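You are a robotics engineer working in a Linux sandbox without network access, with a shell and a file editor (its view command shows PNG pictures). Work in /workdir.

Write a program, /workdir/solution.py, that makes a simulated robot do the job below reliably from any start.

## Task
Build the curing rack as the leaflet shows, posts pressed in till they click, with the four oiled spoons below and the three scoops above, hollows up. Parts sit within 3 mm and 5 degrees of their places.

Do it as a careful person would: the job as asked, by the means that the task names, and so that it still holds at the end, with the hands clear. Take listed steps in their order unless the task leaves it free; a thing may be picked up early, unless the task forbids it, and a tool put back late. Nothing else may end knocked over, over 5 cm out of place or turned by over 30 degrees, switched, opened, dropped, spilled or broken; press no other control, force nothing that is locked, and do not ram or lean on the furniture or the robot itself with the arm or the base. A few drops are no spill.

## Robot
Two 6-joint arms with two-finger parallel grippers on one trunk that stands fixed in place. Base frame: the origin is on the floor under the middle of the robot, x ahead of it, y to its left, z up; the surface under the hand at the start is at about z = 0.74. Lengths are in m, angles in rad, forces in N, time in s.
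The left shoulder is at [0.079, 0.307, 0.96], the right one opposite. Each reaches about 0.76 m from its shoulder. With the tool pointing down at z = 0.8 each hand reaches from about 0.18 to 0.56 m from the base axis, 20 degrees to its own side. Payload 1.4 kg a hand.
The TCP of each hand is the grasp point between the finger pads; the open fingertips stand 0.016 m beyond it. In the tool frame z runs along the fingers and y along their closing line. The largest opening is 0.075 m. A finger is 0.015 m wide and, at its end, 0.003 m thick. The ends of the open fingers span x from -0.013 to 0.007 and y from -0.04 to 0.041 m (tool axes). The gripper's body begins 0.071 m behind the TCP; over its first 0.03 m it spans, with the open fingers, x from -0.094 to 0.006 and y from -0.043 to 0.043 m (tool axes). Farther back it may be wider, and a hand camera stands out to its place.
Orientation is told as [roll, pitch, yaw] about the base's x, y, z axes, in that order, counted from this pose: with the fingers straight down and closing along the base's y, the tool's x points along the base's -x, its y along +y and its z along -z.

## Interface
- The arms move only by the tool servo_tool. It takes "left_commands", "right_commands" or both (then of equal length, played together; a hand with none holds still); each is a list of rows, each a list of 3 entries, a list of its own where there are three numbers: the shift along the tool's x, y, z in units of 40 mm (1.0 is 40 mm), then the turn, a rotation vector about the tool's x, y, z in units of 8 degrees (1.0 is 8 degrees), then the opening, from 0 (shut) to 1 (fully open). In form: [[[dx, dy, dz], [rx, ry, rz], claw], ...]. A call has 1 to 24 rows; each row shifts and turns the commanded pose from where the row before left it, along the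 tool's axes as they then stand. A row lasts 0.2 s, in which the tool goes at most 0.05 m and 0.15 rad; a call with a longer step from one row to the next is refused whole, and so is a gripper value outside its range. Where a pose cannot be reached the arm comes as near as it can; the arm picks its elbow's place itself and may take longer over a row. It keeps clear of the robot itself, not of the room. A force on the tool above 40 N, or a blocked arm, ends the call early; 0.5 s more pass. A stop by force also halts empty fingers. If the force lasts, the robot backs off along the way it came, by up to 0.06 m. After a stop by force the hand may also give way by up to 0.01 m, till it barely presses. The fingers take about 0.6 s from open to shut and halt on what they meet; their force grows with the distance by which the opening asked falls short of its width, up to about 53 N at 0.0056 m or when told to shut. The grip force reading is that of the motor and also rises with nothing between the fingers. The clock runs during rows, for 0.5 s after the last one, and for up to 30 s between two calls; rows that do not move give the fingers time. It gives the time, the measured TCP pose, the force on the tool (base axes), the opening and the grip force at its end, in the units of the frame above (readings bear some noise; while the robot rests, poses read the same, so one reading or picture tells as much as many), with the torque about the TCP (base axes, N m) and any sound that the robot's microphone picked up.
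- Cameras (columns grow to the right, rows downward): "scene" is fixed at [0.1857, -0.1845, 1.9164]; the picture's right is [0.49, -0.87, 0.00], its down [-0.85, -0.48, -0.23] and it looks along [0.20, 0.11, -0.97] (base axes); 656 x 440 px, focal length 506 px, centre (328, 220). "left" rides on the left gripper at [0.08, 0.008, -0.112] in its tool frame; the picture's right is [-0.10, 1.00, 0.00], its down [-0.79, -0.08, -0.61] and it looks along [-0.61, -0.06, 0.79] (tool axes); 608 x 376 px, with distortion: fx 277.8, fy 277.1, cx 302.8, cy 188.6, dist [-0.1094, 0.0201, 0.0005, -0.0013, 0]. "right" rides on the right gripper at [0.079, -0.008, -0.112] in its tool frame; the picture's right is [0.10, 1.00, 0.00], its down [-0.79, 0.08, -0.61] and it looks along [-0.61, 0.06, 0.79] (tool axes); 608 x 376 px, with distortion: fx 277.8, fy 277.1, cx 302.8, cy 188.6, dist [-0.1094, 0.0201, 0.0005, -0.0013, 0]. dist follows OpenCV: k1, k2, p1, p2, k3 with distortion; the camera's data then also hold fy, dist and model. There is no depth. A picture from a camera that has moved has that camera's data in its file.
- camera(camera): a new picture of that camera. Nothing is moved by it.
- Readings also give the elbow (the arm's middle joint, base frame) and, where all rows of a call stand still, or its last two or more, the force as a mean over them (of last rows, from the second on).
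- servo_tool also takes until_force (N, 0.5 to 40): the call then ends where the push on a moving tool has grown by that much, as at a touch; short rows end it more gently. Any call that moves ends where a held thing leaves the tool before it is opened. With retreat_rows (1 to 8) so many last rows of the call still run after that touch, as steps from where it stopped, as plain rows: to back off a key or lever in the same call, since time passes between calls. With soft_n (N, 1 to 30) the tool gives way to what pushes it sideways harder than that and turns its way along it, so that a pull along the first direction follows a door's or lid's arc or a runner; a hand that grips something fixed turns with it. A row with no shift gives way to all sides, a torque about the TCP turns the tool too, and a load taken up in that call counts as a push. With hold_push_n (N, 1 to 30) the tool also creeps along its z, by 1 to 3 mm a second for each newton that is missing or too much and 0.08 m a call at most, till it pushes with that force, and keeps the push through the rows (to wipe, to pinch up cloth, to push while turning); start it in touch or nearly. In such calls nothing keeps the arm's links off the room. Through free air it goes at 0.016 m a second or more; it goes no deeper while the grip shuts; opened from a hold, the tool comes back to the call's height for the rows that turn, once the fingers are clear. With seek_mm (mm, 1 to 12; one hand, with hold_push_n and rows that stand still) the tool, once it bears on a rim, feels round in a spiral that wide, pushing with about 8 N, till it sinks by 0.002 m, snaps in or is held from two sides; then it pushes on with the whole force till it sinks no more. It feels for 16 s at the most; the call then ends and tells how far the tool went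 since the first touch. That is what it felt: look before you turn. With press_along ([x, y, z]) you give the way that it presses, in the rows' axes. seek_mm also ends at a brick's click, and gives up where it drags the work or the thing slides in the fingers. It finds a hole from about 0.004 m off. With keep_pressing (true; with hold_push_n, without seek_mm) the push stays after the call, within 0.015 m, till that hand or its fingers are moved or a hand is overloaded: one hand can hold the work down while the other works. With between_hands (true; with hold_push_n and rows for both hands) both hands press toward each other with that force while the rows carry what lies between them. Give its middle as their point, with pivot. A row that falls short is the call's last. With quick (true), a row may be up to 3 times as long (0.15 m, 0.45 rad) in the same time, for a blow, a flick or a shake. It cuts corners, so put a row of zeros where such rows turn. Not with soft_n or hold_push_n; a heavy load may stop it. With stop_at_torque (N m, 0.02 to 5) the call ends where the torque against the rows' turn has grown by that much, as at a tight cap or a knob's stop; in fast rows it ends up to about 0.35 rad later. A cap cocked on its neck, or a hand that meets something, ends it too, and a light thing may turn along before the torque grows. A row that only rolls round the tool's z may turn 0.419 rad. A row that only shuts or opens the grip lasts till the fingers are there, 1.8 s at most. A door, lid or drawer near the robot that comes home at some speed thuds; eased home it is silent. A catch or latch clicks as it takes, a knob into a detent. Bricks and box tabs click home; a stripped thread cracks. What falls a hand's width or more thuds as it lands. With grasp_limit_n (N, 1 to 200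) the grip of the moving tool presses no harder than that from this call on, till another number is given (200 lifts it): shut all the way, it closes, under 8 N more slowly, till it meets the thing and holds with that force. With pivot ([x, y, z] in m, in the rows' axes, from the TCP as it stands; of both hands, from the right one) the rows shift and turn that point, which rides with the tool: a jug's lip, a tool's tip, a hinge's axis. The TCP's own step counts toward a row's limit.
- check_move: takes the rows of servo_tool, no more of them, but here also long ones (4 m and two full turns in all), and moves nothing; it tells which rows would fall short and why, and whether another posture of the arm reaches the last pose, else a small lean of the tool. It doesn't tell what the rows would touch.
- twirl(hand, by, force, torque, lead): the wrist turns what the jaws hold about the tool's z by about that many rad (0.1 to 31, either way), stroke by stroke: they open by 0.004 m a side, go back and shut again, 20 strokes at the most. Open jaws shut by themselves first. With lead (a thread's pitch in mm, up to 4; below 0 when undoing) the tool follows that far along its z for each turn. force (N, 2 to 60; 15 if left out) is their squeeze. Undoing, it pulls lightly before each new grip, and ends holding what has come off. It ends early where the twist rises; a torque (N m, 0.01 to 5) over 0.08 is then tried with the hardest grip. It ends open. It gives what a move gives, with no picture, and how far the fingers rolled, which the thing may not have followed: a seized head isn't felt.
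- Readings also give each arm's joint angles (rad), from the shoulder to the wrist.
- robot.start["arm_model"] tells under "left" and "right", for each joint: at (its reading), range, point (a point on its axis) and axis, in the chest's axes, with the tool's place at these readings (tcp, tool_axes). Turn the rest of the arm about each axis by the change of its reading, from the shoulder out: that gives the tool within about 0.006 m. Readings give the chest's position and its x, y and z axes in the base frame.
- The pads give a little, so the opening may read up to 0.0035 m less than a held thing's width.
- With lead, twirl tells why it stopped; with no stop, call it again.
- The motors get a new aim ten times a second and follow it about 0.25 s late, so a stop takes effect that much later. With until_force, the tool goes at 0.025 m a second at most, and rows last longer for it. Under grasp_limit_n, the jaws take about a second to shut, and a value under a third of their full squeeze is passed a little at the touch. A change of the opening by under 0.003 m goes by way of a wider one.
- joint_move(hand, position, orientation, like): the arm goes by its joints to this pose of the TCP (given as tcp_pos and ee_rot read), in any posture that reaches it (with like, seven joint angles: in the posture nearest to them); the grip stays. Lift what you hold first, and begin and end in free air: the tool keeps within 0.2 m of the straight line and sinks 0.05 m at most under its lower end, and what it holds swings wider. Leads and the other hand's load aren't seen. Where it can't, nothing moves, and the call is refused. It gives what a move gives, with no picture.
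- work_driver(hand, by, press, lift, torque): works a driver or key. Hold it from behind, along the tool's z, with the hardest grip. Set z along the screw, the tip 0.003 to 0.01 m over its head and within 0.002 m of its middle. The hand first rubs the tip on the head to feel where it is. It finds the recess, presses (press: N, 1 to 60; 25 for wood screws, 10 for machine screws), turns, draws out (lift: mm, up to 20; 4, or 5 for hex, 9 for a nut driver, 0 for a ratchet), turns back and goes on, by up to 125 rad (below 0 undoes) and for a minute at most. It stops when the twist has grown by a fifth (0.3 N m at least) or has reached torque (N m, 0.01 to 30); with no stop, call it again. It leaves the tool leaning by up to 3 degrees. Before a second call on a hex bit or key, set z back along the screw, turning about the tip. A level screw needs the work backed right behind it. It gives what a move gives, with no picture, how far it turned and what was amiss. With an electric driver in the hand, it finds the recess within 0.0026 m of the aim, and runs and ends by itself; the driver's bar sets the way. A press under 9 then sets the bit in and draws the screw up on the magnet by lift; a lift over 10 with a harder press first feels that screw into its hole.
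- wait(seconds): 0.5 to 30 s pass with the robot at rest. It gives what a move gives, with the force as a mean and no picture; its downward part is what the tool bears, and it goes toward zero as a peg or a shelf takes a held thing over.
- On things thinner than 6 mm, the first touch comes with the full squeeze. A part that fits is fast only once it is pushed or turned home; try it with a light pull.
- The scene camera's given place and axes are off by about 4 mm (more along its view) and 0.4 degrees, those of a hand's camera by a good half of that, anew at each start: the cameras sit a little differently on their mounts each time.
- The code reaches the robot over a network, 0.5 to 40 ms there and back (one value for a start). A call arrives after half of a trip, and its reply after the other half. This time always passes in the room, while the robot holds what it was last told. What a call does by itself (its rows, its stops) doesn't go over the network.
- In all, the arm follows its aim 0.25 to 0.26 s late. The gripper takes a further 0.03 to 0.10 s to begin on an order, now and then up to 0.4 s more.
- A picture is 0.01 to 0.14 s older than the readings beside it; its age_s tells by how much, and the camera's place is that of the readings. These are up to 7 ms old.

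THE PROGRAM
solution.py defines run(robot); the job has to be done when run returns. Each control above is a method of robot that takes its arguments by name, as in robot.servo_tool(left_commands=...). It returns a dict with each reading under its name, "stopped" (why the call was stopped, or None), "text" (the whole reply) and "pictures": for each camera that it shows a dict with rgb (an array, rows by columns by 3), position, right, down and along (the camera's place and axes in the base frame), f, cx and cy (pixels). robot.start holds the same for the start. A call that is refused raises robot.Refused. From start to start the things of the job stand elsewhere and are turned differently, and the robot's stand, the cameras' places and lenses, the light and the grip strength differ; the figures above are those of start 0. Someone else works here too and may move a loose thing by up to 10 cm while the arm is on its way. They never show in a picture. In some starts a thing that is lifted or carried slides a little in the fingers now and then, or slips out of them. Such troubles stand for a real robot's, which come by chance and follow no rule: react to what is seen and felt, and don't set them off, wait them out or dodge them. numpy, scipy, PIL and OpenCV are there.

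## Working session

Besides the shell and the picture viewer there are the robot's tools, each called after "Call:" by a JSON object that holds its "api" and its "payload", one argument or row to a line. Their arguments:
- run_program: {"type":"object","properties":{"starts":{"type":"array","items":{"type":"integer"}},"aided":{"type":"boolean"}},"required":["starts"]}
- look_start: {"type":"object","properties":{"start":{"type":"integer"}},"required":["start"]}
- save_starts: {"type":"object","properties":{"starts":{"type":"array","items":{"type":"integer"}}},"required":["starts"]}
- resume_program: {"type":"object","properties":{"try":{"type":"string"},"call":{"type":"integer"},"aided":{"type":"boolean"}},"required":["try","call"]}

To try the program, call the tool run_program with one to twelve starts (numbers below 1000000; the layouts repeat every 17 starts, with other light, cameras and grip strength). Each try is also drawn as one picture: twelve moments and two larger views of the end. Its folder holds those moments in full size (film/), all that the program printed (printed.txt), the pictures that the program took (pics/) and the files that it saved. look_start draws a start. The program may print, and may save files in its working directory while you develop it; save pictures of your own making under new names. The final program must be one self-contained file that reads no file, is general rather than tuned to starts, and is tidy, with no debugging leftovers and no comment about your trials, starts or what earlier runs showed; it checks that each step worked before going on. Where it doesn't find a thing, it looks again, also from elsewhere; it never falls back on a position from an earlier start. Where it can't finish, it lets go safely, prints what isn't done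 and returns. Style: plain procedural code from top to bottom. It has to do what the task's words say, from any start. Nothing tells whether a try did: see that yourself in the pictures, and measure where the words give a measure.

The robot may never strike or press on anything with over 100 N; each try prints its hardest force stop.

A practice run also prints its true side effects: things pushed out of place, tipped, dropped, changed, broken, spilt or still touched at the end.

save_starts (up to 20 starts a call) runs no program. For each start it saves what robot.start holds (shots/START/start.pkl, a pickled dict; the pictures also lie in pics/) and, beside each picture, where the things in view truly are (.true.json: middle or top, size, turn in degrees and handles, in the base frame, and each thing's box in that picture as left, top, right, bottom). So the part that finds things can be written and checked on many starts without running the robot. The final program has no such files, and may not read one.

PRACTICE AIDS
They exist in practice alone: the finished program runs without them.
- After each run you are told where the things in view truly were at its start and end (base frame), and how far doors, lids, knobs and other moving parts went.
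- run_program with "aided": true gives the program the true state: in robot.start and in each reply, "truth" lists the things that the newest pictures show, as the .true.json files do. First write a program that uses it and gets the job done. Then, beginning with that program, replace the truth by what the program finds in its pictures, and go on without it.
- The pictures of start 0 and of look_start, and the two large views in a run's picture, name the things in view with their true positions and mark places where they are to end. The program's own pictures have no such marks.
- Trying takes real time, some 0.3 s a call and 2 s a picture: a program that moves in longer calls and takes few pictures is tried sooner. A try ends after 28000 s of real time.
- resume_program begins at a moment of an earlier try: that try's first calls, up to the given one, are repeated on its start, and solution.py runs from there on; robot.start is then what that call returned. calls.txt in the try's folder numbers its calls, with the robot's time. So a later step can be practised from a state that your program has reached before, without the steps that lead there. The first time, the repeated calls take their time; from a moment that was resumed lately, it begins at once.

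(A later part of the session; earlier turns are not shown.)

```bash
cd /workdir; cat src/30_estimate* src/40_fit*
```

```text
# ---------------------------------------------------------------- the estimate
#
# A thing is a dict with its kind, its pose on its parent (None, the board, a tool, ...) and its
# slot in the covariance. A tool has 18 numbers there: errors of its joints' zeros, errors that
# depend on the posture, and the error of its base.

ZERO_SIGMA = np.full(6, 1.3 * DEG)
WOBBLE_SIGMA = np.array([0.07, 0.1, 0.1, 0.15, 0.15, 0.15]) * DEG
WOBBLE_RANGE = np.array([0.03, 0.5, 0.5, 0.5, 0.3, 0.3])
BASE_SIGMA = np.array([1.5, 1.5, 2.5, 0.6 * DEG, 0.6 * DEG, 0.01 * DEG])
MOUNT_SIGMA = np.array([2.5, 2.5, 2.5, 0.3 * DEG, 0.3 * DEG, 0.3 * DEG])
FLAT_SIGMA = np.array([6, 6, 0.15, 0.1 * DEG, 0.1 * DEG, 4 * DEG])


def new_slot(state, sigma):
    start = len(state["covariance"])
    state["covariance"] = np.pad(state["covariance"], (0, len(sigma)))
    slot = slice(start, start + len(sigma))
    state["covariance"][slot, slot] = np.diag(np.square(sigma))
    return slot


def add_thing(state, kind, pose, sigma, parent=None):
    thing = dict(kind=kind, pose=pose, parent=parent, slot=new_slot(state, sigma), failures=0, fast=False)
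    state["things"].append(thing)
    return thing


def remove_thing(state, thing):
    state["things"] = [t for t in state["things"] if t is not thing and t["parent"] is not thing]


def is_among(thing, things):
    return any(thing is other for other in things)


def things_of(state, *kinds):
    return [t for t in state["things"] if t["kind"] in kinds]


def in_hand(thing):
    return "hand" in (thing["parent"] or {})


def world_pose(thing):
    return thing["pose"] if thing["parent"] is None else world_pose(thing["parent"]) @ thing["pose"]


def set_pose(state, thing, pose, parent, sigma, axes=None):
    """Forgets what was known of a thing. Sigma is along its own axes or those of the pose axes."""
    thing["pose"] = pose if parent is None else inverse(world_pose(parent)) @ pose
    thing["parent"] = parent
    spread = np.diag(sigma) if axes is None else adjoint(inverse(pose) @ axes) * sigma
    slot, covariance = thing["slot"], state["covariance"]
    covariance[slot, :] = covariance[:, slot] = 0
    covariance[slot, slot] = spread @ spread.T


def loosen(state, thing, sigma, axes=None):
    """Allows for a thing having moved by about sigma."""
    spread = np.diag(sigma) if axes is None else adjoint(inverse(world_pose(thing)) @ axes) * sigma
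    state["covariance"][thing["slot"], thing["slot"]] += spread @ spread.T


def pose_tool(tool):
    """Sets a tool's true pose, and how it depends on the arm's errors, from the joint readings."""
    base = true_base(tool)
    frames = joint_frames(base, true_angles(tool))
    tool["pose"] = frames[-1]
    back = inverse(frames[-1])
    joints = np.array([adjoint(back @ f)[:, 3 + axis] for f, axis in zip(frames, JOINT_AXES)]).T
    tool["jacobian"] = np.hstack([joints, joints, adjoint(back @ base)])


def true_base(tool):
    return tool["base"] @ motion(tool["errors"][12:])


def true_angles(tool):
    return tool["angles"] + tool["droop"] + tool["errors"][:6] + tool["errors"][6:12]


def readings_for(tool, angles):
    """The joint readings at which the arm truly stands in a posture."""
    return angles - droop(angles) - tool["errors"][:6] - tool["errors"][6:12]


def unsettle(state, tool, kept=np.zeros(6), size=1.0):
    """Lets what is known of the errors that depend on an arm's posture and load fade."""
    wobble = slice(tool["slot"].start + 6, tool["slot"].start + 12)
    covariance = state["covariance"]
    covariance[wobble, :] *= kept[:, None]
    covariance[:, wobble] *= kept
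    covariance[wobble, wobble] += np.diag((size * WOBBLE_SIGMA) ** 2 * (1 - kept ** 2))
    tool["errors"][6:12] *= kept
    pose_tool(tool)


def set_posture(state, hand, angles, opening):
    tool = state["tools"][hand]
    kept = np.exp(-length(angles - tool["angles"]) / WOBBLE_RANGE)
    tool.update(angles=angles, droop=droop(angles), opening=opening)
    for finger, side in zip(tool["fingers"], (1, -1)):
        finger["pose"] = shift(0, side * opening / 2, 0)
    unsettle(state, tool, kept)


def jacobian(state, thing, frame):
    """How the numbers of the estimate move a thing, as a motion in the axes of frame."""
    result = np.zeros((6, len(state["covariance"])))
    back = inverse(frame)
    while thing is not None:
        if thing["slot"] is not None:
            result[:, thing["slot"]] = adjoint(back @ world_pose(thing)) @ thing.get("jacobian", np.eye(6))
        thing = thing["parent"]
    return result


def fuse(state, rows, information, gradient):
    """Kalman update with a measurement of the motion rows @ numbers."""
    spread = state["covariance"] @ rows.T
    gain = spread @ np.linalg.inv(np.eye(6) + information @ rows @ spread)
    change = gain @ gradient
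    covariance = state["covariance"] - gain @ information @ spread.T
    state["covariance"] = (covariance + covariance.T) / 2
    for tool in state["tools"].values():
        tool["errors"] += change[tool["slot"]]
        pose_tool(tool)
    for thing in state["things"] + [tool["camera"] for tool in state["tools"].values()]:
        if thing["slot"] is not None:
            thing["pose"] = thing["pose"] @ motion(change[thing["slot"]])


def read_pose(reply, hand):
    pose = shift(*np.array(reply[hand + "_tcp_pos"]) * 1000 - [0, 0, TABLE_HEIGHT])
    pose[:3, :3] = Rotation.from_euler("xyz", reply[hand + "_ee_rot"]).as_matrix()
    return pose @ turn(1, np.pi)


def read_camera(picture):
    pose = shift(*np.array(picture["position"]) * 1000 - [0, 0, TABLE_HEIGHT])
    u, _, v = np.linalg.svd(np.array([picture["right"], picture["down"], picture["along"]]).T)
    pose[:3, :3] = u @ v
    return pose


def listen(state, reply):
    state["snaps"] += any(sound in str(reply.get("heard")) for sound in ("snap", "click"))


def take_readings(state, reply):
    state["reply"] = reply
    for hand, tool in state["tools"].items():
        angles, _ = joint_angles(tool["base"], read_pose(reply, hand))
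        set_posture(state, hand, angles, 1000 * reply[hand + "_gripper_width"])


def new_state(robot):
    start = robot.start
    state = dict(robot=robot, covariance=np.zeros((0, 0)), things=[], lost=[], tools={}, snaps=0, surveys=0,
                 random=np.random.default_rng(0))
    chest = np.array(start["chest position"]) * 1000 - [0, 0, TABLE_HEIGHT]
    for hand, side in SIDE.items():
        mount = inverse(read_pose(start, hand)) @ read_camera(start["pictures"][hand])
        tool = dict(hand=hand, parent=None, base=shift(*chest + [60, 300 * side, 0]), mount=mount,
                    slot=new_slot(state, np.r_[ZERO_SIGMA, WOBBLE_SIGMA, BASE_SIGMA]),
                    errors=np.zeros(18), angles=np.zeros(6), command=read_pose(start, hand),
                    claw=1.0, held=None, tints=[], barred=[])
        tool["camera"] = dict(parent=tool, pose=mount, slot=new_slot(state, MOUNT_SIGMA))
        parts = [dict(kind=kind, parent=tool, pose=np.eye(4), slot=None)
                 for kind in ("finger+", "finger-", "palm")]
        tool["fingers"] = parts[:2]
        state["things"] += parts
        state["tools"][hand] = tool
    state["board"] = add_thing(state, "board", shift(z=-100), np.zeros(6))
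    state["board"]["adrift"] = False
    take_readings(state, start)
    return state


# ---------------------------------------------------------------- fitting outlines to pictures
#
# Colours are (brightness, redness, blueness) as logarithms, relative to the table's colour.
# For each material: the colour of a level face, that of an upright one, and their spread.

LOOKS = np.array([
    [(0.00, 0.00, 0.00), (0.00, 0.00, 0.00), (0.28, 0.05, 0.05)],
    [(0.24, 0.42, -0.29), (-0.55, 0.42, -0.34), (0.25, 0.07, 0.08)],
    [(0.45, 0.37, -0.14), (-0.45, 0.41, -0.22), (0.28, 0.07, 0.07)],
    [(0.50, 0.37, -0.15), (-0.05, 0.45, -0.25), (0.30, 0.08, 0.08)],
    [(0.61, 0.24, -0.08), (0.00, 0.30, -0.20), (0.28, 0.07, 0.10)],
    [(0.30, 0.31, -0.22), (0.10, 0.31, -0.22), (0.25, 0.06, 0.14)],
    [(-0.22, 0.31, -0.01), (-1.05, 0.32, -0.12), (0.33, 0.10, 0.07)],
    [(-0.70, 0.49, -0.35), (-0.70, 0.49, -0.35), (0.45, 0.15, 0.18)],
    [(-1.40, 0.43, -0.11), (-1.40, 0.43, -0.11), (0.55, 0.14, 0.10)],
    [(0.70, 0.17, 0.07), (0.60, 0.17, 0.07), (0.30, 0.07, 0.08)],
    [(-0.55, 0.18, 0.06), (-0.75, 0.19, 0.05), (0.30, 0.06, 0.06)],
    [(-0.55, 0.18, 0.06), (-0.75, 0.19, 0.05), (0.30, 0.06, 0.06)]])
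TABLE_TINT = np.array([0.8, -0.18, -0.09])
VIEW_SIGMA = np.array([0.15, 0.15, 0.15, 0.08 * DEG, 0.08 * DEG, 0.08 * DEG])
SWELL_SIGMA = 0.5


def log_colour(rgb):
    logs = np.log(np.maximum(rgb, 0) + np.float32(5))
    return np.stack([logs.mean(-1), logs[..., 0] - logs[..., 1], logs[..., 2] - logs[..., 1]], -1)


def plain_colour(colour):
    green = colour[..., 0] - (colour[..., 1] + colour[..., 2]) / 3
    return np.exp(np.stack([green + colour[..., 1], green, green + colour[..., 2]], -1)) - 5


def project(view, points):
    """Pixels of points in the camera's axes; those outside the lens's field land far off."""
    depth = np.maximum(points[..., 2], 1)
    x, y = points[..., 0] / depth, points[..., 1] / depth
    k1, k2, p1, p2, k3 = view["dist"]
    r = np.minimum(x * x + y * y, 3)
    scale = 1 + r * (k1 + r * (k2 + r * k3))
    u = x * scale + 2 * p1 * x * y + p2 * (r + 2 * x * x)
    v = y * scale + p1 * (r + 2 * y * y) + 2 * p2 * x * y
    pixels = np.stack([view["f"] * u + view["cx"], view["fy"] * v + view["cy"]], -1)
    return np.where(((r < 3) & (depth > 1))[..., None], pixels, -1000).astype(np.float32)


def in_picture(view, pixels, border):
    return ((pixels > border) & (pixels < view["size"] - 1 - border)).all(-1)


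def sample(image, pixels):
    return cv2.remap(image, pixels[..., 0], pixels[..., 1], cv2.INTER_LINEAR, borderMode=cv2.BORDER_REPLICATE)


def new_view(state, hand, picture):
    """Prepares a picture: the arm's posture in it and the colour of the table in its light."""
    tool = state["tools"][hand]
    rgb = cv2.GaussianBlur(picture["rgb"].astype(np.float32), (0, 0), 0.6)
    angles, _ = joint_angles(tool["base"], read_camera(picture) @ inverse(tool["mount"]))
    view = {key: picture[key] for key in ("f", "fy", "cx", "cy", "dist")}
    view.update(hand=hand, rgb=rgb, size=np.array(rgb.shape[1::-1]), mount=tool["mount"], angles=angles,
                opening=tool["opening"])
    colours = log_colour(rgb[2::4, 2::4]).reshape(-1, 3)
    if tool["tints"]:
        table = np.median(tool["tints"], 0)
    else:
        table = np.median(log_colour(rgb[320:360, 220:390]).reshape(-1, 3), 0) + TABLE_TINT
    for width in (0.08, 0.06, 0.05, 0.04):
        near = length((colours - table) / [0.7, width, width]) < 1
        if near.mean() > 0.04:
            table = np.median(colours[near], 0)
    if near.mean() > 0.1:
        tool["tints"].append(table)
    view["table"] = table
    return view


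def recall(state, view):
    """Puts the estimate's arm where it stood for a view."""
    set_posture(state, view["hand"], view["angles"], view["opening"])
    return state["tools"][view["hand"]]["camera"]


def stage(state, view):
    """The things that may show in a view, with their poses."""
    other = state["tools"][OTHER[view["hand"]]]
    return [(thing, world_pose(thing)) for thing in state["things"] if thing["parent"] is not other]


def cast(scene, eye, rays):
    """What the rays meet first: distance, index in the scene (-1: table), material and normal."""
    distance = eye[2] / np.maximum(-rays[:, 2], 1e-3)
    owner = np.full(len(rays), -1)
    material = np.full(len(rays), TABLE)
    normal = np.tile([0.0, 0.0, 1.0], (len(rays), 1))
    for index, (thing, pose) in enumerate(scene):
        shape = SHAPES[thing["kind"]]
        origin = (eye - pose[:3, 3]) @ pose[:3, :3]
        local = rays @ pose[:3, :3] + 1e-9
        a, b = (shape["low"] - origin) / local, (shape["high"] - origin) / local
        near = np.flatnonzero(np.maximum(np.minimum(a, b).max(1), 0) < np.minimum(np.maximum(a, b).min(1), distance))
        if not len(near):
            continue
        planes = shape["planes"]
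        slope = local[near].astype(np.float32) @ planes[:, :3].T + np.float32(1e-9)
        crossing = -(planes[:, :3] @ origin + planes[:, 3]).astype(np.float32) / slope
        entries = np.where(slope < 0, crossing, np.float32(0))
        enter = np.maximum.reduceat(entries, shape["starts"], 1)
        leave = np.minimum.reduceat(np.where(slope > 0, crossing, np.float32(1e9)), shape["starts"], 1)
        first = np.where((enter < leave) & (enter > 0), enter, np.float32(1e9)).min(1)
        hit = first < distance[near]
        near, first = near[hit], first[hit]
        facing = planes[(entries[hit] == first[:, None]).argmax(1), :3]
        distance[near], owner[near], material[near] = first, index, shape["material"]
        normal[near] = facing @ pose[:3, :3].T
        spot = origin + local[near] * first[:, None]
        for x, y, z, a, b in shape["holes"]:
            material[near[length((spot - [x, y, z]) / [a, b, 0.3]) < 1]] = shape["lining"]
    return distance, owner, material, normal


def render(scene, view, camera, rays):
    """Like cast, but with the colour to be expected in place of the normal. The hand casts a shadow."""
    distance, owner, material, normal = cast(scene, camera[:3, 3], rays)
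    upright = (1 - np.clip(normal[:, 2], 0, 1)) ** 2.5
    colour = LOOKS[material, 0] + (LOOKS[material, 1] - LOOKS[material, 0]) * upright[:, None]
    x, y, z = apply(view["mount"] @ inverse(camera), camera[:3, 3] + rays * distance[:, None]).T
    under = np.clip([(25 - x) / 15, (x + 110) / 30, (60 - abs(y)) / 30, (70 - z) / 50], 0, 1).prod(0)
    colour[:, 0] -= (material < STEEL) * under * (0.65 * (1 - upright) + 0.9 * upright * np.clip(-z / 12, 0, 1))
    return distance, owner, material, colour


def outline(scene, index, view, camera, most):
    """Points on the edges of a thing that should show in a view, with the colours beside them."""
    thing, pose = scene[index]
    shape = SHAPES[thing["kind"]]
    to_camera = inverse(camera) @ pose
    eye = inverse(to_camera)[:3, 3]
    front = ((eye - shape["points"])[:, None] * shape["normals"]).sum(-1) > 0
    chosen = np.flatnonzero((front[:, 0] != front[:, 1]) | front[:, 0] & shape["sharp"])
    points, tangents = shape["points"][chosen], shape["tangents"][chosen]
    pixels = project(view, apply(to_camera, points))
    along = project(view, apply(to_camera, points + 0.2 * tangents)) - pixels
    spans = length(along) / 0.2 * shape["spans"][chosen] * in_picture(view, pixels, 3)
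    step = max(3, spans.sum() / most)
    picks = np.searchsorted(np.cumsum(spans), np.arange(step / 2, spans.sum(), step))
    if len(picks) < 6:
        return None
    points, pixels, along = points[picks], pixels[picks], unit(along[picks])
    across = unit(np.cross(points - eye, tangents[picks]))
    sideways = along[:, ::-1] * [1, -1]
    scale = ((project(view, apply(to_camera, points + 0.2 * across)) - pixels) * sideways).sum(1) / 0.2
    sideways, scale = sideways * np.sign(scale)[:, None], np.maximum(abs(scale), 0.05)
    beside = points + np.array([-2.2, -0.3, 0.3, 2.2])[:, None, None] * across / scale[:, None]
    hits = render(scene, view, camera, unit(beside - eye).reshape(-1, 3) @ pose[:3, :3].T)
    distance, owner, material, colour = [h.reshape((4, -1) + h.shape[1:]) for h in hits]
    before = distance < length(points - eye) - 1.5
    good = ~(before[1] & before[2]) & ~(before & (owner != index)).any(0) & (material != UNSEEN).all(0)
    good &= (length(colour[1] - colour[2]) > 0.1) & (length(colour[0] - colour[3]) > 0.15)
    for outer, inner in ((0, 1), (3, 2)):
        rounded = shape["smooth"] & (owner[outer] == index) & (owner[inner] == index)
        good &= rounded | (length(colour[outer] - colour[inner]) < 0.3)
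    if good.sum() < 6:
        return None
    return dict(pixels=pixels[good], along=along[good], sideways=sideways[good], step=step,
                rows=(scale[:, None] * np.c_[across, np.cross(points, across)])[good],
                outward=((owner[0] == index) * 1.0 - (owner[3] == index))[good],
                colours=colour[::3, good], materials=material[::3, good], points=points[good])


def edge_peaks(view, edges, reach):
    """For each outline point the likeliest edges within reach pixels: offsets and weights.

    Shadows darken both sides of an edge, so a change of hue counts for more than one of brightness.
    """
    offsets = np.arange(-int(reach) * 2 - 8, int(reach) * 2 + 9) / 2
    lines = edges["pixels"][:, None] + offsets[:, None] * edges["sideways"][:, None]
    profile = sum(sample(view["rgb"], (lines + k * edges["along"][:, None]).astype(np.float32))
                  for k in (-1.2, 0, 1.2)) / 3
    change, grey = profile[:, 2:] - profile[:, :-2], unit(profile[:, 1:-1] + 3)
    slope = np.sqrt((change ** 2).sum(-1) - 0.92 * (change * grey).sum(-1) ** 2 + 1e-3)
    left, middle, right = slope[:, 2:-4], slope[:, 3:-3], slope[:, 4:-2]
    seen = np.stack([profile[:, :-8], profile[:, 8:]])
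    expected = np.minimum(plain_colour(edges["colours"] + view["table"]), 255)[:, :, None]
    light = (seen.sum(-1, keepdims=True) + 6) / (expected.sum(-1, keepdims=True) + 6)
    hues = (log_colour(seen) - log_colour(expected * light))[..., 1:] / LOOKS[edges["materials"], 2, None, 1:]
    common, apart = np.log(light[0] * light[1])[..., 0] / 2, np.log(light[0] / light[1])[..., 0]
    misfit = ((hues[0] + hues[1]) ** 2 / 4 + (hues[0] - hues[1]) ** 2 / 2).sum(-1)
    misfit += (common / np.where(common < 0, 0.7, 0.35)) ** 2 + (apart / 0.42) ** 2
    strength = np.clip((middle - 0.8) / (0.6 + 0.012 * profile[:, 4:-4].mean(-1)), 0, 1)
    weight = ((middle > left) & (middle >= right)) * strength / (1 + (misfit / 10) ** 2)
    place = offsets[4:-4] + 0.25 * (right - left) / np.maximum(2 * middle - left - right, 1e-6)
    best = np.argsort(-weight, 1)[:, :4]
    weight = np.take_along_axis(weight, best, 1)
    return np.take_along_axis(place, best, 1) * (weight > 0), weight


def match(state, edges, places, weights, mean, covariance, tries):
    """The motion that lays the outline on the edges found, searched from several beginnings.

    A seventh number takes up how much fatter or thinner than life the thing shows.
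    """
    rows, mean = np.c_[edges["rows"], edges["outward"]], np.r_[mean, 0]
    covariance = block_diag(covariance, SWELL_SIGMA ** 2)
    precision = np.linalg.inv(covariance)
    spread = np.sqrt(((rows @ covariance) * rows).sum(1).mean())
    guesses = state["random"].normal(size=(tries, 7)) @ np.linalg.cholesky(covariance).T * 1.3 + mean
    guesses[0] = 0
    products = (rows[:, :, None] * rows[:, None]).reshape(-1, 49)
    worth = 1 / (1 + len(rows) / 40)
    for sigma in np.geomspace(max(1.2, spread * 0.5), 0.8, 10):
        errors = places - (guesses @ rows.T)[..., None]
        likely = weights * np.exp(-0.5 * (errors / sigma) ** 2)
        total = likely.sum(-1) + 0.1
        information = ((likely.sum(-1) / total) @ products).reshape(-1, 7, 7) * worth / sigma ** 2
        gradient = ((likely * places).sum(-1) / total) @ rows * worth / sigma ** 2
        guesses = np.linalg.solve(information + precision, (gradient + precision @ mean)[..., None])[..., 0]
    surprise = ((guesses - mean) @ precision * (guesses - mean)).sum(1)
    best = np.argmax(np.log(total).sum(1) / 4 - surprise / 2)
    information, gradient = information[best], gradient[best]
    share = information[:6, 6] / (information[6, 6] + precision[6, 6])
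    return dict(twist=guesses[best, :6], surprise=surprise[best], support=likely[best].max(-1).mean(),
                information=information[:6, :6] - np.outer(share, information[6, :6]),
                gradient=gradient[:6] - share * gradient[6])


def measure(state, thing, view, most=160, size_sigma=0.0):
    """Fits a thing to a view. Nothing is changed yet; None where too little of it shows.

    Size_sigma is the share by which its size, and so its distance, may mislead.
    """
    camera = state["tools"][view["hand"]]["camera"]
    scene = stage(state, view)
    index = [t is thing for t, _ in scene].index(True)
    pose, eye = scene[index][1], world_pose(camera)
    rows = jacobian(state, thing, pose) - jacobian(state, camera, pose)
    noise = np.diag(VIEW_SIGMA ** 2)
    covariance = rows @ state["covariance"] @ rows.T + noise
    twist, fit = np.zeros(6), None
    for attempt in range(4):
        scene[index] = (thing, pose @ motion(twist))
        edges = outline(scene, index, view, eye, most)
        if edges is None:
            return None
        spread = np.sqrt(((edges["rows"] @ covariance) * edges["rows"]).sum(1).max())
        reach = np.clip(2.5 * spread + 2, 3, 30 if attempt == 0 else 5)
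        places, weights = edge_peaks(view, edges, reach)
        fit = match(state, edges, places, weights, -twist, covariance,
                    24 if attempt == 0 and reach > 5 else 1)
        gradient = fit["gradient"] + fit["information"] @ twist
        twist = twist + fit["twist"]
        if abs(edges["rows"] @ fit["twist"]).max() < 1.5:
            break
    sight = size_sigma * (inverse(pose) @ eye)[:3, 3]
    noise[:3, :3] += np.outer(sight, sight)
    soften = np.linalg.inv(np.eye(6) + fit["information"] @ noise)
    fit.update(rows=rows, information=soften @ fit["information"], gradient=soften @ gradient,
               twist=twist, shown=len(edges["rows"]) * edges["step"], edges=edges)
    return fit


def presence(state, thing, view):
    """Of 100 points in a thing, how many show like it in a view, and how many like the background."""
    camera = world_pose(state["tools"][view["hand"]]["camera"])
    points = apply(world_pose(thing), SHAPES[thing["kind"]]["inside"])
    pixels = project(view, apply(inverse(camera), points))
    shown = in_picture(view, pixels, 3)
    if not shown.any():
        return 0, 0
    rays = unit(points[shown] - camera[:3, 3])
    others = [entry for entry in stage(state, view) if entry[0] is not thing]
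    front, behind = render([(thing, world_pose(thing))], view, camera, rays), render(others, view, camera, rays)
    seen = log_colour(sample(view["rgb"], pixels[None, shown])[0])
    own, other = [log_colour(np.minimum(plain_colour(hit[3] + view["table"]), 255)) for hit in (front, behind)]
    spread = [0.6, 0.08, 0.12]
    telling = (front[0] < behind[0]) & (length((own - other) / spread) > 2) & (behind[2] != UNSEEN)
    alike = length((seen - own) / spread) < length((seen - other) / spread)
    return (telling & alike).sum(), (telling & ~alike).sum()


def accept(state, fit):
    fuse(state, fit["rows"], fit["information"], fit["gradient"])
```

```bash
cd /workdir; cat src/50_find*; cat dev/hook.py; cat dev/ed.py; cat dev/mock.py
```

```text
# ---------------------------------------------------------------- finding things

CELL = 2.5
MAP_CORNER = np.array([130.0, -800.0])
MAP_SHAPE = (288, 680)
FIELD_CELL = np.array([5.0, 5.0, 10.0])
NOTHING = 255
COMBS = ("spoon bowl comb", "spoon handle comb", "scoop bowl comb", "scoop handle comb")
CARVED = ("spoon", "scoop")
STOCK = {"post": 4, "spacer": 4, "spoon": 4, "scoop": 3, "holder": 1, "spoon rest": 1, "scoop rest": 1,
         **dict.fromkeys(COMBS, 1)}
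SEARCH_SIGMA = np.array([5, 5, 0.15, 0.1 * DEG, 0.1 * DEG, 3 * DEG])
ASKEW_SIGMA = np.array([5, 5, 5, 14 * DEG, 6 * DEG, 4 * DEG])


def map_points(height, stride=1):
    x, y = np.meshgrid(*[np.arange(0, n, stride) * CELL for n in MAP_SHAPE], indexing="ij")
    return np.stack([x + MAP_CORNER[0], y + MAP_CORNER[1], np.full(x.shape, float(height))], -1)


def owners(state, view, things):
    """For each pixel, whether one of the things should show there or close by."""
    camera = world_pose(recall(state, view))
    width, height = view["size"] // 4
    pixels = np.stack(grid(np.arange(height), np.arange(width))[::-1], -1) * 4 + 1.5
    lens = np.array([[view["f"], 0, view["cx"]], [0, view["fy"], view["cy"]], [0, 0, 1]])
    rays = cv2.undistortPoints(pixels[:, None], lens, np.array(view["dist"], float))[:, 0]
    rays = unit(np.c_[rays, np.ones(len(rays))]) @ camera[:3, :3].T
    hit = cast([(t, world_pose(t)) for t in things], camera[:3, 3], rays)[1] >= 0
    hit = cv2.dilate(hit.reshape(height, width).astype(np.uint8), np.ones((3, 3)))
    return cv2.resize(hit, tuple(view["size"]), interpolation=cv2.INTER_NEAREST) > 0


def labels_of(state, view):
    """The material that each pixel looks like; NOTHING where the hand itself shows."""
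    if "labels" not in view:
        colour = log_colour(view["rgb"])
        best = np.full(colour.shape[:2], 14, np.float32)
        labels = np.full(colour.shape[:2], UNSEEN, np.uint8)
        for material, face, label in ((TABLE, 0, TABLE), (OAK, 0, OAK), (BEECH, 0, BEECH), (PALE, 0, PALE),
                                      (HOLLOW, 0, HOLLOW), (DARK, 0, DARK), (DARK, 1, DARK),
                                      (BEECH, 1, HOLE), (PAPER, 0, PAPER), (STEEL, 1, STEEL)):
            expected = log_colour(np.minimum(plain_colour(LOOKS[material, face] + view["table"]), 255))
            misfit = np.square((colour - expected.astype(np.float32)) / LOOKS[material, 2].astype(np.float32))
            misfit = misfit[..., 0] * (0.4 if material == TABLE else 1) + misfit[..., 1] + misfit[..., 2]
            labels[misfit < best] = label
            best = np.minimum(best, misfit)
        tool = state["tools"][view["hand"]]
        labels[owners(state, view, [t for t in state["things"] if t["parent"] is tool])] = NOTHING
        view["labels"] = labels
    return view["labels"]


def look_up(state, view, image, points):
    """An image's values where points show in a view, and how well it sees them."""
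    camera = world_pose(recall(state, view))
    pixels = project(view, apply(inverse(camera), points).astype(np.float32))
    values = cv2.remap(image, pixels[..., 0], pixels[..., 1], cv2.INTER_NEAREST, borderValue=NOTHING)
    drop = camera[2, 3] - points[..., 2]
    return values, (values != NOTHING) * (np.maximum(drop, 0) / length(points - camera[:3, 3])) ** 6


def top_view(state, views, height, materials):
    """Seen from above: the share of each map cell at a height that shows the materials."""
    points = map_points(height)
    found, seen = np.zeros((2,) + MAP_SHAPE, np.float32)
    for view in views:
        labels, weight = look_up(state, view, labels_of(state, view), points)
        found += weight * np.isin(labels, materials)
        seen += weight
    return found / (seen + 0.01), seen


def footprint(kind, pose, origin, size, cell=CELL):
    mask = np.zeros(size, np.uint8)
    for part in SHAPES[kind]["parts"]:
        corners = (apply(pose, part)[:, :2] - origin) / cell
        cv2.fillConvexPoly(mask, cv2.convexHull(np.round(corners[:, ::-1] * 16).astype(np.int32)), 1, shift=4)
    return mask


def candidates(share, kind, attitude, yaws, count, least):
    """The poses at which a thing's footprint best matches a top view, with their scores."""
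    radius = length(apply(attitude, SHAPES[kind]["corners"])[:, :2]).max() + 12
    stride = 2 if radius > 110 else 1
    share, cell = cv2.blur(share, (2 * stride - 1,) * 2)[::stride, ::stride], CELL * stride
    half, margin = int(radius / cell) + 1, np.ones((8 // stride + 1,) * 2)
    best, best_yaw = np.zeros((2,) + share.shape, np.float32)
    for yaw in yaws:
        inside = footprint(kind, turn(2, yaw * DEG) @ attitude, -half * cell, (2 * half + 1,) * 2, cell)
        ring = cv2.dilate(inside, margin) - (cv2.dilate(inside, np.ones((3, 3))) if stride == 1 else inside)
        kernel = inside / inside.sum() - ring / ring.sum()
        score = cv2.filter2D(share, -1, kernel.astype(np.float32), borderType=cv2.BORDER_CONSTANT)
        best_yaw[score > best] = yaw
        best = np.maximum(best, score)
    peaks = np.argwhere((best == cv2.dilate(best, margin)) & (best > least))
    found = [(best[i, j], shift(*MAP_CORNER + cell * np.array([i, j])) @ turn(2, best_yaw[i, j] * DEG))
             for i, j in peaks]
    return sorted(found, key=lambda f: -f[0])[:count]


def snapshot(state):
    movers = state["things"] + [tool["camera"] for tool in state["tools"].values()]
    return (state["covariance"].copy(), list(state["things"]), [(t, t["pose"]) for t in movers],
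            [(tool, tool["errors"].copy(), tool["angles"], tool["opening"]) for tool in state["tools"].values()])


def restore(state, saved):
    state["covariance"], state["things"] = saved[0].copy(), list(saved[1])
    for thing, pose in saved[2]:
        thing["pose"] = pose
    for tool, errors, angles, opening in saved[3]:
        tool.update(errors=errors.copy(), angles=angles, droop=droop(angles), opening=opening)
        pose_tool(tool)


def best_views(state, views, kind, pose, count):
    """The views that show a thing at pose best, the best one first."""
    points = apply(pose, SHAPES[kind]["points"][::max(1, len(SHAPES[kind]["points"]) // 60)])
    worth = []
    for view in views:
        weight = look_up(state, view, labels_of(state, view), points[None])[1]
        eye = world_pose(state["tools"][view["hand"]]["camera"])[:3, 3]
        worth.append((weight ** 0.3).mean() ** 2 / length(pose[:3, 3] - eye))
    return [views[i] for i in np.argsort(worth)[::-1][:count] if worth[i] > 0.15 * max(worth)]


def trial(state, views, kind, pose, sigma):
    """How well a thing near pose would explain the views (0 to 1), and its fitted pose."""
    saved = snapshot(state)
    thing = add_thing(state, kind, pose, sigma)
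    shown, backed, votes = 0, 0, np.zeros(2)
    for repeat in range(2):
        for view in views:
            recall(state, view)
            fit = measure(state, thing, view, 110)
            if fit and fit["support"] > 0.25 and repeat == 0:
                accept(state, fit)
                ground(state, thing)
            if fit and repeat:
                shown, backed = shown + fit["shown"], backed + fit["shown"] * fit["support"]
                votes += presence(state, thing, view)
        if thing["pose"] is pose:
            break
    pose = thing["pose"]
    restore(state, saved)
    return backed / (shown + 25) * min(1, (votes[0] + 1) / (votes.sum() + 1) / 0.9) ** 2, pose


def depth_in(kind, pose, points):
    """The distance of points from a thing's boxes, below zero inside them."""
    boxes = SHAPES[kind]["boxes"]
    local = apply(inverse(pose), points)[..., None, :]
    if kind in ("post", "spacer"):
        local[..., 0], local[..., 1] = length(local[..., :2]), 0
    beyond = np.maximum(boxes[:, 0] - local, local - boxes[:, 1])
    return (length(np.maximum(beyond, 0)) + np.minimum(beyond.max(-1), 0)).min(-1)


def taken(state, kind, pose):
    """Whether a thing at pose would lie within one that is known already."""
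    points = apply(pose, SHAPES[kind]["inside"])
    for thing in state["things"]:
        alike = SHAPES[thing["kind"]]["material"] == SHAPES[kind]["material"]
        if thing["kind"] != "leaflet" and (depth_in(thing["kind"], world_pose(thing), points) < 9 * alike).mean() > 0.5:
            return True
    return False


def lowest_point(kind, pose):
    corners = apply(pose, SHAPES[kind]["corners"])
    return corners[corners[:, 2].argmin()]


def touch(state, thing, point, height):
    """Takes into account that a point of a thing is at a height."""
    information = np.diag([0, 0, 4.0, 0, 0, 0])
    fuse(state, jacobian(state, thing, shift(*point)), information, information[2] * (height - point[2]))


def ground(state, thing):
    """Takes into account that a thing cannot reach into the table."""
    point = lowest_point(thing["kind"], world_pose(thing))
    if point[2] < -0.5:
        touch(state, thing, point, 0)


def resting(kind, attitude, height=0.0):
    """The pose of a thing in an attitude with its middle over the origin, at a height."""
    corners = apply(attitude, SHAPES[kind]["corners"])
    low, high = corners.min(0), corners.max(0)
    return shift(*-(low + high)[:2] / 2, height - low[2]) @ attitude


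def ways_to_lie(kind, tumbled):
    """For a kind: the materials that show, its footprint's attitude, its yaws, and what to try.

    Each try is a kind, a pose within the footprint's frame, and its spread along the table's axes.
    """
    level = np.eye(4)
    if kind in COMBS:
        rolls = (0, 90, -90, 180) if tumbled else (0,)
        spread = SEARCH_SIGMA + tumbled * np.array([0, 0, 4, 3 * DEG, 3 * DEG, 0])
        return (BEECH, PALE), level, range(0, 180, 3), [
            (comb, resting(comb, turn(0, roll * DEG)), spread) for comb in COMBS for roll in rolls]
    if kind in CARVED:
        rolls = (0, 45, -45, 90, -90, 180) if tumbled else (0, 45, -45)
        return (PALE, HOLLOW), level, range(0, 360, 6), [
            (kind, resting(kind, turn(0, roll * DEG), 3 if roll else 8), ASKEW_SIGMA) for roll in rolls]
    if kind == "post":
        lying = resting(kind, turn(1, 90 * DEG))
        return (BEECH,), lying, range(0, 180, 6), [(kind, shift(z=z) @ lying, ASKEW_SIGMA) for z in (0, 18)]
    if kind == "spacer":
        lying = [turn(2, yaw * DEG) @ resting(kind, turn(1, 90 * DEG)) for yaw in range(0, 180, 30)]
        spread = SEARCH_SIGMA + [0, 0, 0, 0, 0, 10 * DEG]
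        poses = [shift(z=z) @ pose for z in (0, BOARD_TOP) for pose in [level] + lying] if tumbled else [level]
        return (DARK,), level, [0], [(kind, pose, spread) for pose in poses]
    return (DARK,), level, range(0, 180, 3), [(kind, level, SEARCH_SIGMA * [2, 1, 1, 1, 1, 1])]


def missing(state):
    """The kinds of the things that are not accounted for, one entry for each thing."""
    return [kind for kind, count in STOCK.items() for _ in range(count - len(things_of(state, kind)))]


def search(state, views, outlines, tumbled=False):
    """Adds the missing things that the views show; those of the given outlines compete."""
    saved, wanted, results = snapshot(state), missing(state), []
    for kind in outlines:
        materials, attitude, yaws, tries = ways_to_lie(kind, tumbled)
        tries = [t for t in tries if t[0] in wanted]
        if not tries:
            continue
        height = 0.8 * apply(attitude, SHAPES[kind]["corners"])[:, 2].max() + 4
        share, _ = top_view(state, views, height, materials)
        share *= np.kron(state["table"] > 0, np.ones((2, 2), bool))
        for thing in state["things"]:
            if SHAPES[thing["kind"]]["material"] in materials:
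                share *= 1 - footprint(thing["kind"], world_pose(thing), MAP_CORNER, MAP_SHAPE)
        count = sum(wanted.count(name) for name in {t[0] for t in tries}) + (10 if kind == "spacer" else 4)
        for score, place in candidates(share, kind, attitude, yaws, count, 0.2):
            chosen = best_views(state, views, kind, place @ attitude, 3)
            for name, pose, spread in tries:
                if not taken(state, name, place @ pose):
                    sigma = (abs(adjoint(inverse(pose))[3:, 3:]) @ spread.reshape(2, 3).T).T.ravel()
                    results.append((name, sigma) + trial(state, chosen, name, place @ pose, sigma))
    restore(state, saved)
    found = []
    for name, sigma, support, pose in sorted(results, key=lambda r: -r[2]):
        real = support > 0.33 and lowest_point(name, pose)[2] > -4
        if real and name in missing(state) and not taken(state, name, pose):
            found.append(add_thing(state, name, pose, np.minimum(sigma, np.repeat([2, 5 * DEG], 3))))
    refine(state, views, found)
    return found


def refine(state, views, things):
    """Fits things to earlier views."""
    for view in views:
        recall(state, view)
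        for thing in things:
            fit = measure(state, thing, view)
            if fit and fit["support"] > 0.45 and fit["shown"] > 40 and fit["surprise"] < 30:
                accept(state, fit)
                ground(state, thing)


def find_board(state, views, least_views):
    """Finds the board and calibrates the arms on it, beginning with the clearest view. Tells if it could."""
    saved, board = snapshot(state), state["board"]
    guesses = []
    for view in views:
        share, _ = top_view(state, [view], BOARD_TOP, (OAK,))
        guesses += [(score, pose, view) for score, pose in
                    candidates(share, "board", np.eye(4), range(-140, -39, 5), 1, 0.2)]
    for _, pose, first in sorted(guesses, key=lambda g: -g[0])[:4]:
        restore(state, saved)
        set_pose(state, board, pose, None, np.array([25, 25, 0.05, 1e-4, 1e-4, 5 * DEG]))
        waiting, hands = [first] + [v for v in best_views(state, views, "board", pose, 9) if v is not first], []
        for least in (0.75, 0.65, 0.6):
            for view in list(waiting):
                recall(state, view)
                fit = measure(state, board, view)
                if fit and fit["support"] > least and fit["shown"] > (120 if view["hand"] in hands else 250):
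                    accept(state, fit)
                    waiting = [v for v in waiting if v is not view]
                    hands.append(view["hand"])
        if len(hands) >= least_views:
            return True
    restore(state, saved)
    return False


def find_leaflet(state, views):
    """Finds the leaflet by its foot, which stands behind the board."""
    share, _ = top_view(state, views, 10, (PAPER,))
    across, ahead = grid(np.arange(-240, 241, 10), np.arange(-30, 41, 10))
    inside = (abs(across) < 210) & (ahead > 0)
    weight = np.where(inside, 1 / inside.sum(), -1 / (~inside).sum())
    x, y, yaw = grid(np.arange(75, 330, 8), np.arange(-300, 301, 12), np.arange(-15, 16, 3))
    board = state["board"]["pose"]
    poses = shift(board[0, 3] + x, board[1, 3] + y) @ turn(2, (yaw - 90) * DEG)
    cells = (apply(poses, np.c_[across, ahead, 0 * ahead])[..., :2] - MAP_CORNER) / CELL
    scores = sample(share, cells[..., ::-1].astype(np.float32)) @ weight
    if scores.max() > 0.3:
        foot = poses[scores.argmax()]
        leaflet = add_thing(state, "leaflet", foot @ turn(0, 60 * DEG), np.zeros(6))
        loosen(state, leaflet, np.array([8, 6, 1, 2 * DEG, 0, 2 * DEG]), foot)
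        for view in best_views(state, views, "leaflet", leaflet["pose"], 6) * 2:
            recall(state, view)
            fit = measure(state, leaflet, view)
            if fit and fit["support"] > 0.3:
                accept(state, fit)


def find_posts(state, views, holder):
    """Adds the posts that stand in the holder."""
    posts = [add_thing(state, "post", shift(x, 0, HOLDER_FLOOR), np.array([1, 1, 1, DEG, DEG, 1e-3]), holder)
             for x in (-75, -25, 25, 75)]
    for post in posts:
        supports = []
        for view in best_views(state, views, "post", world_pose(post), 5):
            recall(state, view)
            fit = measure(state, post, view)
            if fit and fit["shown"] > 40:
                supports.append(fit["support"])
        if max(supports, default=0) < 0.5 or len(things_of(state, "post")) > STOCK["post"] and max(supports) < 0.6:
            remove_thing(state, post)


def obstacle_field(heights):
    """The distance of each cell from obstacles of the given heights and from the robot's stand."""
    heights = heights.copy()
    heights[:4, 60:260] = np.maximum(heights[:4, 60:260], 120)
    heights[:1, 88:112] = heights[:1, 208:232] = 290
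    free = np.arange(0, 380, FIELD_CELL[2]) >= heights[..., None]
    return np.minimum(distance_transform_edt(free, FIELD_CELL) - 6, 100).astype(np.int8)


def map_table(state, views):
    """Maps how far each cell lies inside the table's edge."""
    share, seen = top_view(state, views, 0, (TABLE,))
    green = cv2.morphologyEx(((share > 0.7) & (seen > 0.02)).astype(np.uint8), cv2.MORPH_OPEN, np.ones((5, 5)))
    pieces = cv2.connectedComponents(green)[1]
    beside = cv2.dilate(footprint("board", state["board"]["pose"], MAP_CORNER, MAP_SHAPE), np.ones((41, 41)))
    joined = np.isin(pieces, pieces[(beside > 0) & (pieces > 0)]).astype(np.uint8)
    table = cv2.fillConvexPoly(np.zeros(MAP_SHAPE, np.uint8), cv2.convexHull(cv2.findNonZero(joined)), 1)
    state["table"] = cv2.distanceTransform(table, cv2.DIST_L2, 3)[::2, ::2] * CELL


def map_obstacles(state, views):
    """Maps the height of whatever else stands on the table by carving out the free space."""
    levels = np.arange(5, 280, 15)
    points = np.vstack([map_points(z, 2) for z in levels])
    free = np.zeros(points.shape[:2], bool)
    for view in views:
        labels = labels_of(state, view)
        strange = (labels != TABLE) & ~owners(state, view, state["things"])
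        strange = cv2.morphologyEx(strange.astype(np.uint8), cv2.MORPH_OPEN, np.ones((5, 5)))
        free |= look_up(state, view, np.where(labels == NOTHING, NOTHING, strange).astype(np.uint8), points)[0] == 0
    solid_so_far = np.cumprod(~free.reshape((len(levels),) + state["table"].shape), 0)
    heights = np.r_[0, levels + 15][solid_so_far.sum(0)] * (state["table"] > 12)
    heights = cv2.morphologyEx(heights.astype(np.float32), cv2.MORPH_OPEN, np.ones((2, 2)))
    state["heights"] = heights
    state["field"] = obstacle_field(heights)


def find_parts(state, views, tumbled=False):
    """Adds whatever the views show of the missing things."""
    for outlines in (COMBS[:1], ["spoon", "scoop"], ["holder", "spoon rest", "scoop rest"], ["spacer"], ["post"]):
        if not tumbled and outlines[0] == "post":
            continue
        for thing in search(state, views, outlines, tumbled):
            if thing["kind"] == "holder":
                find_posts(state, views, thing)


def take_stock(state, views):
    """Finds what the views show of the board, the leaflet, the rests and the parts. Tells if the board is there."""
    for view in views[::3]:
        recall(state, view)
        for finger in state["tools"][view["hand"]]["fingers"]:
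            fit = measure(state, finger, view)
            if fit and fit["support"] > 0.45:
                accept(state, fit)
    if not find_board(state, views, 3):
        return False
    for view in views:
        view.pop("labels", None)
    map_table(state, views)
    find_leaflet(state, views)
    for _ in range(2):
        find_parts(state, views)
    refine(state, views, [t for t in state["things"] if t["slot"] is not None and t["kind"] != "leaflet"])
    return True




# ---- development only
import pickle as _pk, time as _tm, sys as _sys, os as _os, traceback as _tb
np.set_printoptions(precision=1, suppress=True, linewidth=200)
_CAP = 2300
_N = dict(calls=0, looks=0, f=None, t=0)
def _say(*a): print(f"[{_N['calls']} {_N['t']:.0f}s]", *a, file=_N['f'], flush=True)
class _Rec:
    def __init__(s, r):
        s.r = r; s.start = r.start; s.Refused = r.Refused; s.f = open('log.pkl', 'wb'); s.put('start', {}, r.start)
    def put(s, name, kw, rep):
        rep = dict(rep); rep.pop('text', None) if name == 'camera' else None
        rep['pictures'] = {c: dict(p, rgb=cv2.imencode('.png', p['rgb'], [cv2.IMWRITE_PNG_COMPRESSION, 1])[1]) for c, p in rep.get('pictures', {}).items()}
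        _pk.dump((name, kw, rep), s.f); s.f.flush()
    def __getattr__(s, name):
        def f(**kw):
            rep = getattr(s.r, name)(**kw); s.put(name, kw, rep); _N['calls'] += 1; _N['t'] = rep.get('time', _N['t'])
            if _N['t'] > _CAP: raise TimeoutError('cap')
            if rep.get('stopped'): _say('   STOPPED', rep['stopped'])
            if rep.get('heard'): _say('   HEARD', rep['heard'])
            for l in rep.get('text', '').split('\n'):
                if 'out of reach' in l.lower(): _say('   TEXT', l[:200])
            return rep
        return f
def _dump(state, fn, *more):
    _pk.dump((dict(state, robot=None, reply={k: v for k, v in state['reply'].items() if k != 'pictures'}, **({} if fn.startswith('ck') else dict(field=None, table=None, heights=None))),) + more, open(fn, 'wb'))
def _tw(P): t = twist_of(P); return np.r_[t[:3], t[3:] / DEG]
def _wrap(name):
    def deco(g):
        f = globals()[name]; globals()[name] = lambda *a, **k: g(f, *a, **k)
    return deco
@_wrap('look')
def _(f, state, hand, focus=()):
    before = [(t, t['pose']) for t in focus]; tp = state['tools'][hand]['pose']; _N['looks'] += 1
    _dump(state, f"lk/{_N['calls'] + 1}.pkl", hand, list(focus))
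    v = f(state, hand, focus)
    _say('  look', hand, 'tool', _tw(inverse(tp) @ state['tools'][hand]['pose']), *[f"{t['kind']} {_tw(inverse(p) @ t['pose'])}" for t, p in before])
    im = cv2.resize(v['rgb'].clip(0, 255).astype('u1')[:, :, ::-1], None, fx=1.5, fy=1.5, interpolation=cv2.INTER_CUBIC)
    sc = stage(state, v); cam = world_pose(state['tools'][hand]['camera'])
    for i in range(len(sc)):
        e = outline(sc, i, v, cam, 120)
        if e is not None:
            pl, w = edge_peaks(v, e, 3)
            for p, k in zip(e['pixels'], (w * np.exp(-.5 * (pl / .8) ** 2)).max(1)):
                cv2.circle(im, tuple(int(x) for x in np.round(((p + .5) * 1.5 - .5) * 8)), 6, (255, 80, 0) if k > .4 else (0, 0, 255), -1, cv2.LINE_AA, 3)
    cv2.imwrite(f"lk/{_N['calls']}.jpg", im)
    return v
@_wrap('forget')
def _(f, state, thing): _say('  FORGET', thing['kind'], world_pose(thing)[:3, 3]); return f(state, thing)
@_wrap('settle')
def _(f, state, hand, pose, *a):
    T = state['tools'][hand]; m0 = miss(T, pose); c0 = _N['calls']; _N['quiet'] = 1; f(state, hand, pose, *a); _N['quiet'] = 0
    _say('    settle', m0, '->', miss(T, pose), twist_of(T['pose'] @ inverse(pose))[3:] / DEG, 'n', _N['calls'] - c0, f"e{T['angles'][2]:.2f}")
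@_wrap('lower')
def _(f, state, hand, pose):
    T = state['tools'][hand]; m0 = miss(T, pose); _N['quiet'] = 1; r = f(state, hand, pose); _N['quiet'] = 0
    _say('    lower', m0, '->', miss(T, pose), twist_of(T['pose'] @ inverse(pose))[3:] / DEG, 'F', np.array(state['reply'][hand + '_wrist_force'])); return r
@_wrap('slide')
def _(f, state, hand, pose, *a, **k):
    r = f(state, hand, pose, *a, **k); T = state['tools'][hand]
    if _N.get('quiet'): return r
    _say('    slide', pose[:3, 3], 'err', T['pose'][:3, 3] - pose[:3, 3], _tw(inverse(pose) @ T['pose'])[3:], 'F', np.array(state['reply'][hand + '_wrist_force'])); return r
@_wrap('travel')
def _(f, state, hand, pose, *a):
    r = f(state, hand, pose, *a); _say('  travel', hand, pose[:3, 3], r, 'err', state['tools'][hand]['pose'][:3, 3] - pose[:3, 3]); return r
@_wrap('set_claw')
def _(f, state, hand, opening, **k):
    r = f(state, hand, opening, **k); _say('    claw', round(opening, 1), '->', round(state['tools'][hand]['opening'], 1)); return r
@_wrap('plan_fetch')
def _(f, state, things, goals):
    _dump(state, f"ck{_N['calls']}.pkl"); r = f(state, things, goals)
    if r is None: _say('PLAN NONE', goals[0]['kind'])
    else:
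        P = world_pose(r['thing']) @ r['grip']
        _say('PLAN', goals[0]['kind'], goals[0]['pose'][:3, 3], r['hand'], 'at', P[:3, 3], f"tilt {np.arccos(-P[2, 2]) / DEG:.0f} pinch {r['pinch']} w {r['width']:.1f} cost {r['cost']:.1f}", 'direct' * r['direct'], 'skewed' * r['skewed'])
    return r
@_wrap('press')
def _(f, state, hand, goal):
    d = globals()['drive']; T = state['tools'][hand]; p0 = goal_pose(goal)
    def dd(*a, **k):
        r = d(*a, **k); _say('    press', _tw(inverse(p0) @ world_pose(T['held'])), 'F', np.array(state['reply'][hand + '_wrist_force'])); return r
    globals()['drive'] = dd
    try: return f(state, hand, goal)
    finally: globals()['drive'] = d
@_wrap('feel')
def _(f, state, hand, goal):
    r = f(state, hand, goal); _say(f'   feel {r:.1f} of {goal["entry"]}', _tw(inverse(goal_pose(goal)) @ world_pose(state['tools'][hand]['held']))); return r
@_wrap('put')
def _(f, state, hand, goal):
    t = state['tools'][hand]['held']; r = f(state, hand, goal)
    _say(' put', r, goal['kind'], 'board' if goal['parent'] else 'table', goal['pose'][:3, 3], 'off', np.array(misplacement(t, goal)), 'fast' * t['fast']); return r
@_wrap('do_step')
def _(f, state, goals):
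    r = f(state, goals); _say('STEP', goals[0]['kind'], r, *[np.array(misplacement(occupant(state, g, 15), g)) for g in goals if occupant(state, g, 15)]); return r
@_wrap('identify')
def _(f, state, views):
    m = missing(state); f(state, views); _say('IDENTIFY', len(views), m, '->', missing(state))
@_wrap('map_obstacles')
def _(f, state, views):
    f(state, views); _say('SURVEY missing', missing(state))
for _n in ('pick', 'engage', 'line_up', 'set_aside', 'thread', 'lay', 'plug'):
    @_wrap(_n)
    def _(f, *a, _n=_n):
        r = f(*a); _say(' ' + _n, r); return r
_run = run
def run(robot):
    cv2.setNumThreads(1); _os.makedirs('lk', exist_ok=True); _N['f'] = open('trace.txt', 'w')
    try: _run(_Rec(robot))
    except Exception: _say(_tb.format_exc()); print(_tb.format_exc()[-150:])
    print('cpu', round(_tm.process_time()), 'calls', _N['calls'], 'looks', _N['looks'])
def sub(p,a,b):
    p='/workdir/src/'+p; s=open(p).read(); assert s.count(a)>=1,(p,a); open(p,'w').write(s.replace(a,b))
def between(p,a,b,new):
    p='/workdir/src/'+p; s=open(p).read(); i=s.index(a); j=s.index(b,i) if b else len(s); open(p,'w').write(s[:i]+new+s[j:])
from dv import *
class Fake:
    def __init__(s,state):
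        s.st=state; s.p={h:joint_frames(T['base'],T['angles'])[-1] for h,T in state['tools'].items()}; s.w=dict(left=75,right=75); s.t=0; s.width=12
    def reply(s):
        r=dict(stopped=None,text='click',time=s.t)
        for h,P in s.p.items():
            r[h+'_tcp_pos']=(P[:3,3]+[0,0,740])/1000; r[h+'_ee_rot']=Rotation.from_matrix((P@turn(1,np.pi))[:3,:3]).as_euler('xyz'); r[h+'_gripper_width']=s.w[h]/1000; r[h+'_wrist_force']=[0,0,0]
        return r
    def servo_tool(s,**k):
        for h in SIDE:
            for d,r,c in k.get(h+'_commands',[]):
                assert length(np.array(d))*40<50 and length(np.array(r))*8*DEG<.15,(d,r)
                s.p[h]=s.p[h]@motion(np.r_[np.array(d)*40,np.array(r)*8*DEG]); s.w[h]=c*75 if c else s.width; s.t+=.2
        s.t+=.5
        return s.reply()
def wrap(name):
    def deco(g):
        f=getattr(sol,name); setattr(sol,name,lambda *a,**k:g(f,*a,**k))
    return deco
out=[]
sol.look=lambda *a,**k:None
sol.press=lambda state,*a:state.update(snaps=state['snaps']+1); sol.look_for=lambda *a:None
@wrap('plan_fetch')
def _(f,state,things,goals,*a):
    p=f(state,things,goals,*a)
    if p is None: out.append('FAIL'+goals[0]['kind']+str([centre(t)[:2].round().tolist() for t in things]))
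    else: out.append(f"{p['thing']['kind'][:3]}:{p['hand'][0]}{p['cost']:.0f}{'s'*p['skewed']}{'>'*(not p['direct'])}"); state['robot'].width=p['width']
    return p
@wrap('plan_route')
def _(f,state,tool,pose):
    r=f(state,tool,pose)
    if r is None: out.append(f"NOROUTE{tool['hand'][0]}{tool['pose'][:3,3].round()}{pose[:3,3].round()}{len(ways_out(state,tool,tool['pose']))},{len(ways_out(state,tool,pose))}")
    return r
for n in ('pick','put'):
    @wrap(n)
    def _(f,*a,n=n):
        r=f(*a)
        if not r: out.append('!'+n)
        return r
def load(run):
    state,_=pickle.load(open(f'st_{run}.pkl','rb')); state['lost']=[]; state['snaps']=0; state['surveys']=0; state['board']['adrift']=False; [t.update(failures=0,fast=False) for t in state['things'] if t['slot'] is not None]; state['field']=obstacle_field(state['heights'])
    for h,T in state['tools'].items():
        set_posture(state,h,readings_for(T,reach_for(T,PARK[h])[0]),75); T.update(barred=[],aim=T['angles'],command=joint_frames(T['base'],T['angles'])[-1])
    state['robot']=Fake(state); take_readings(state,state['robot'].reply()); return state
if __name__=='__main__':
  for run in sys.argv[1:]:
    state=load(run); out.clear(); t0=time.process_time(); all(sol.do_step(state,g) for g in job_steps(state['board']))
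    print(run[-2:],f"{time.process_time()-t0:.0f}s sim {state['robot'].t:.0f}s",' '.join(out),flush=True)
```

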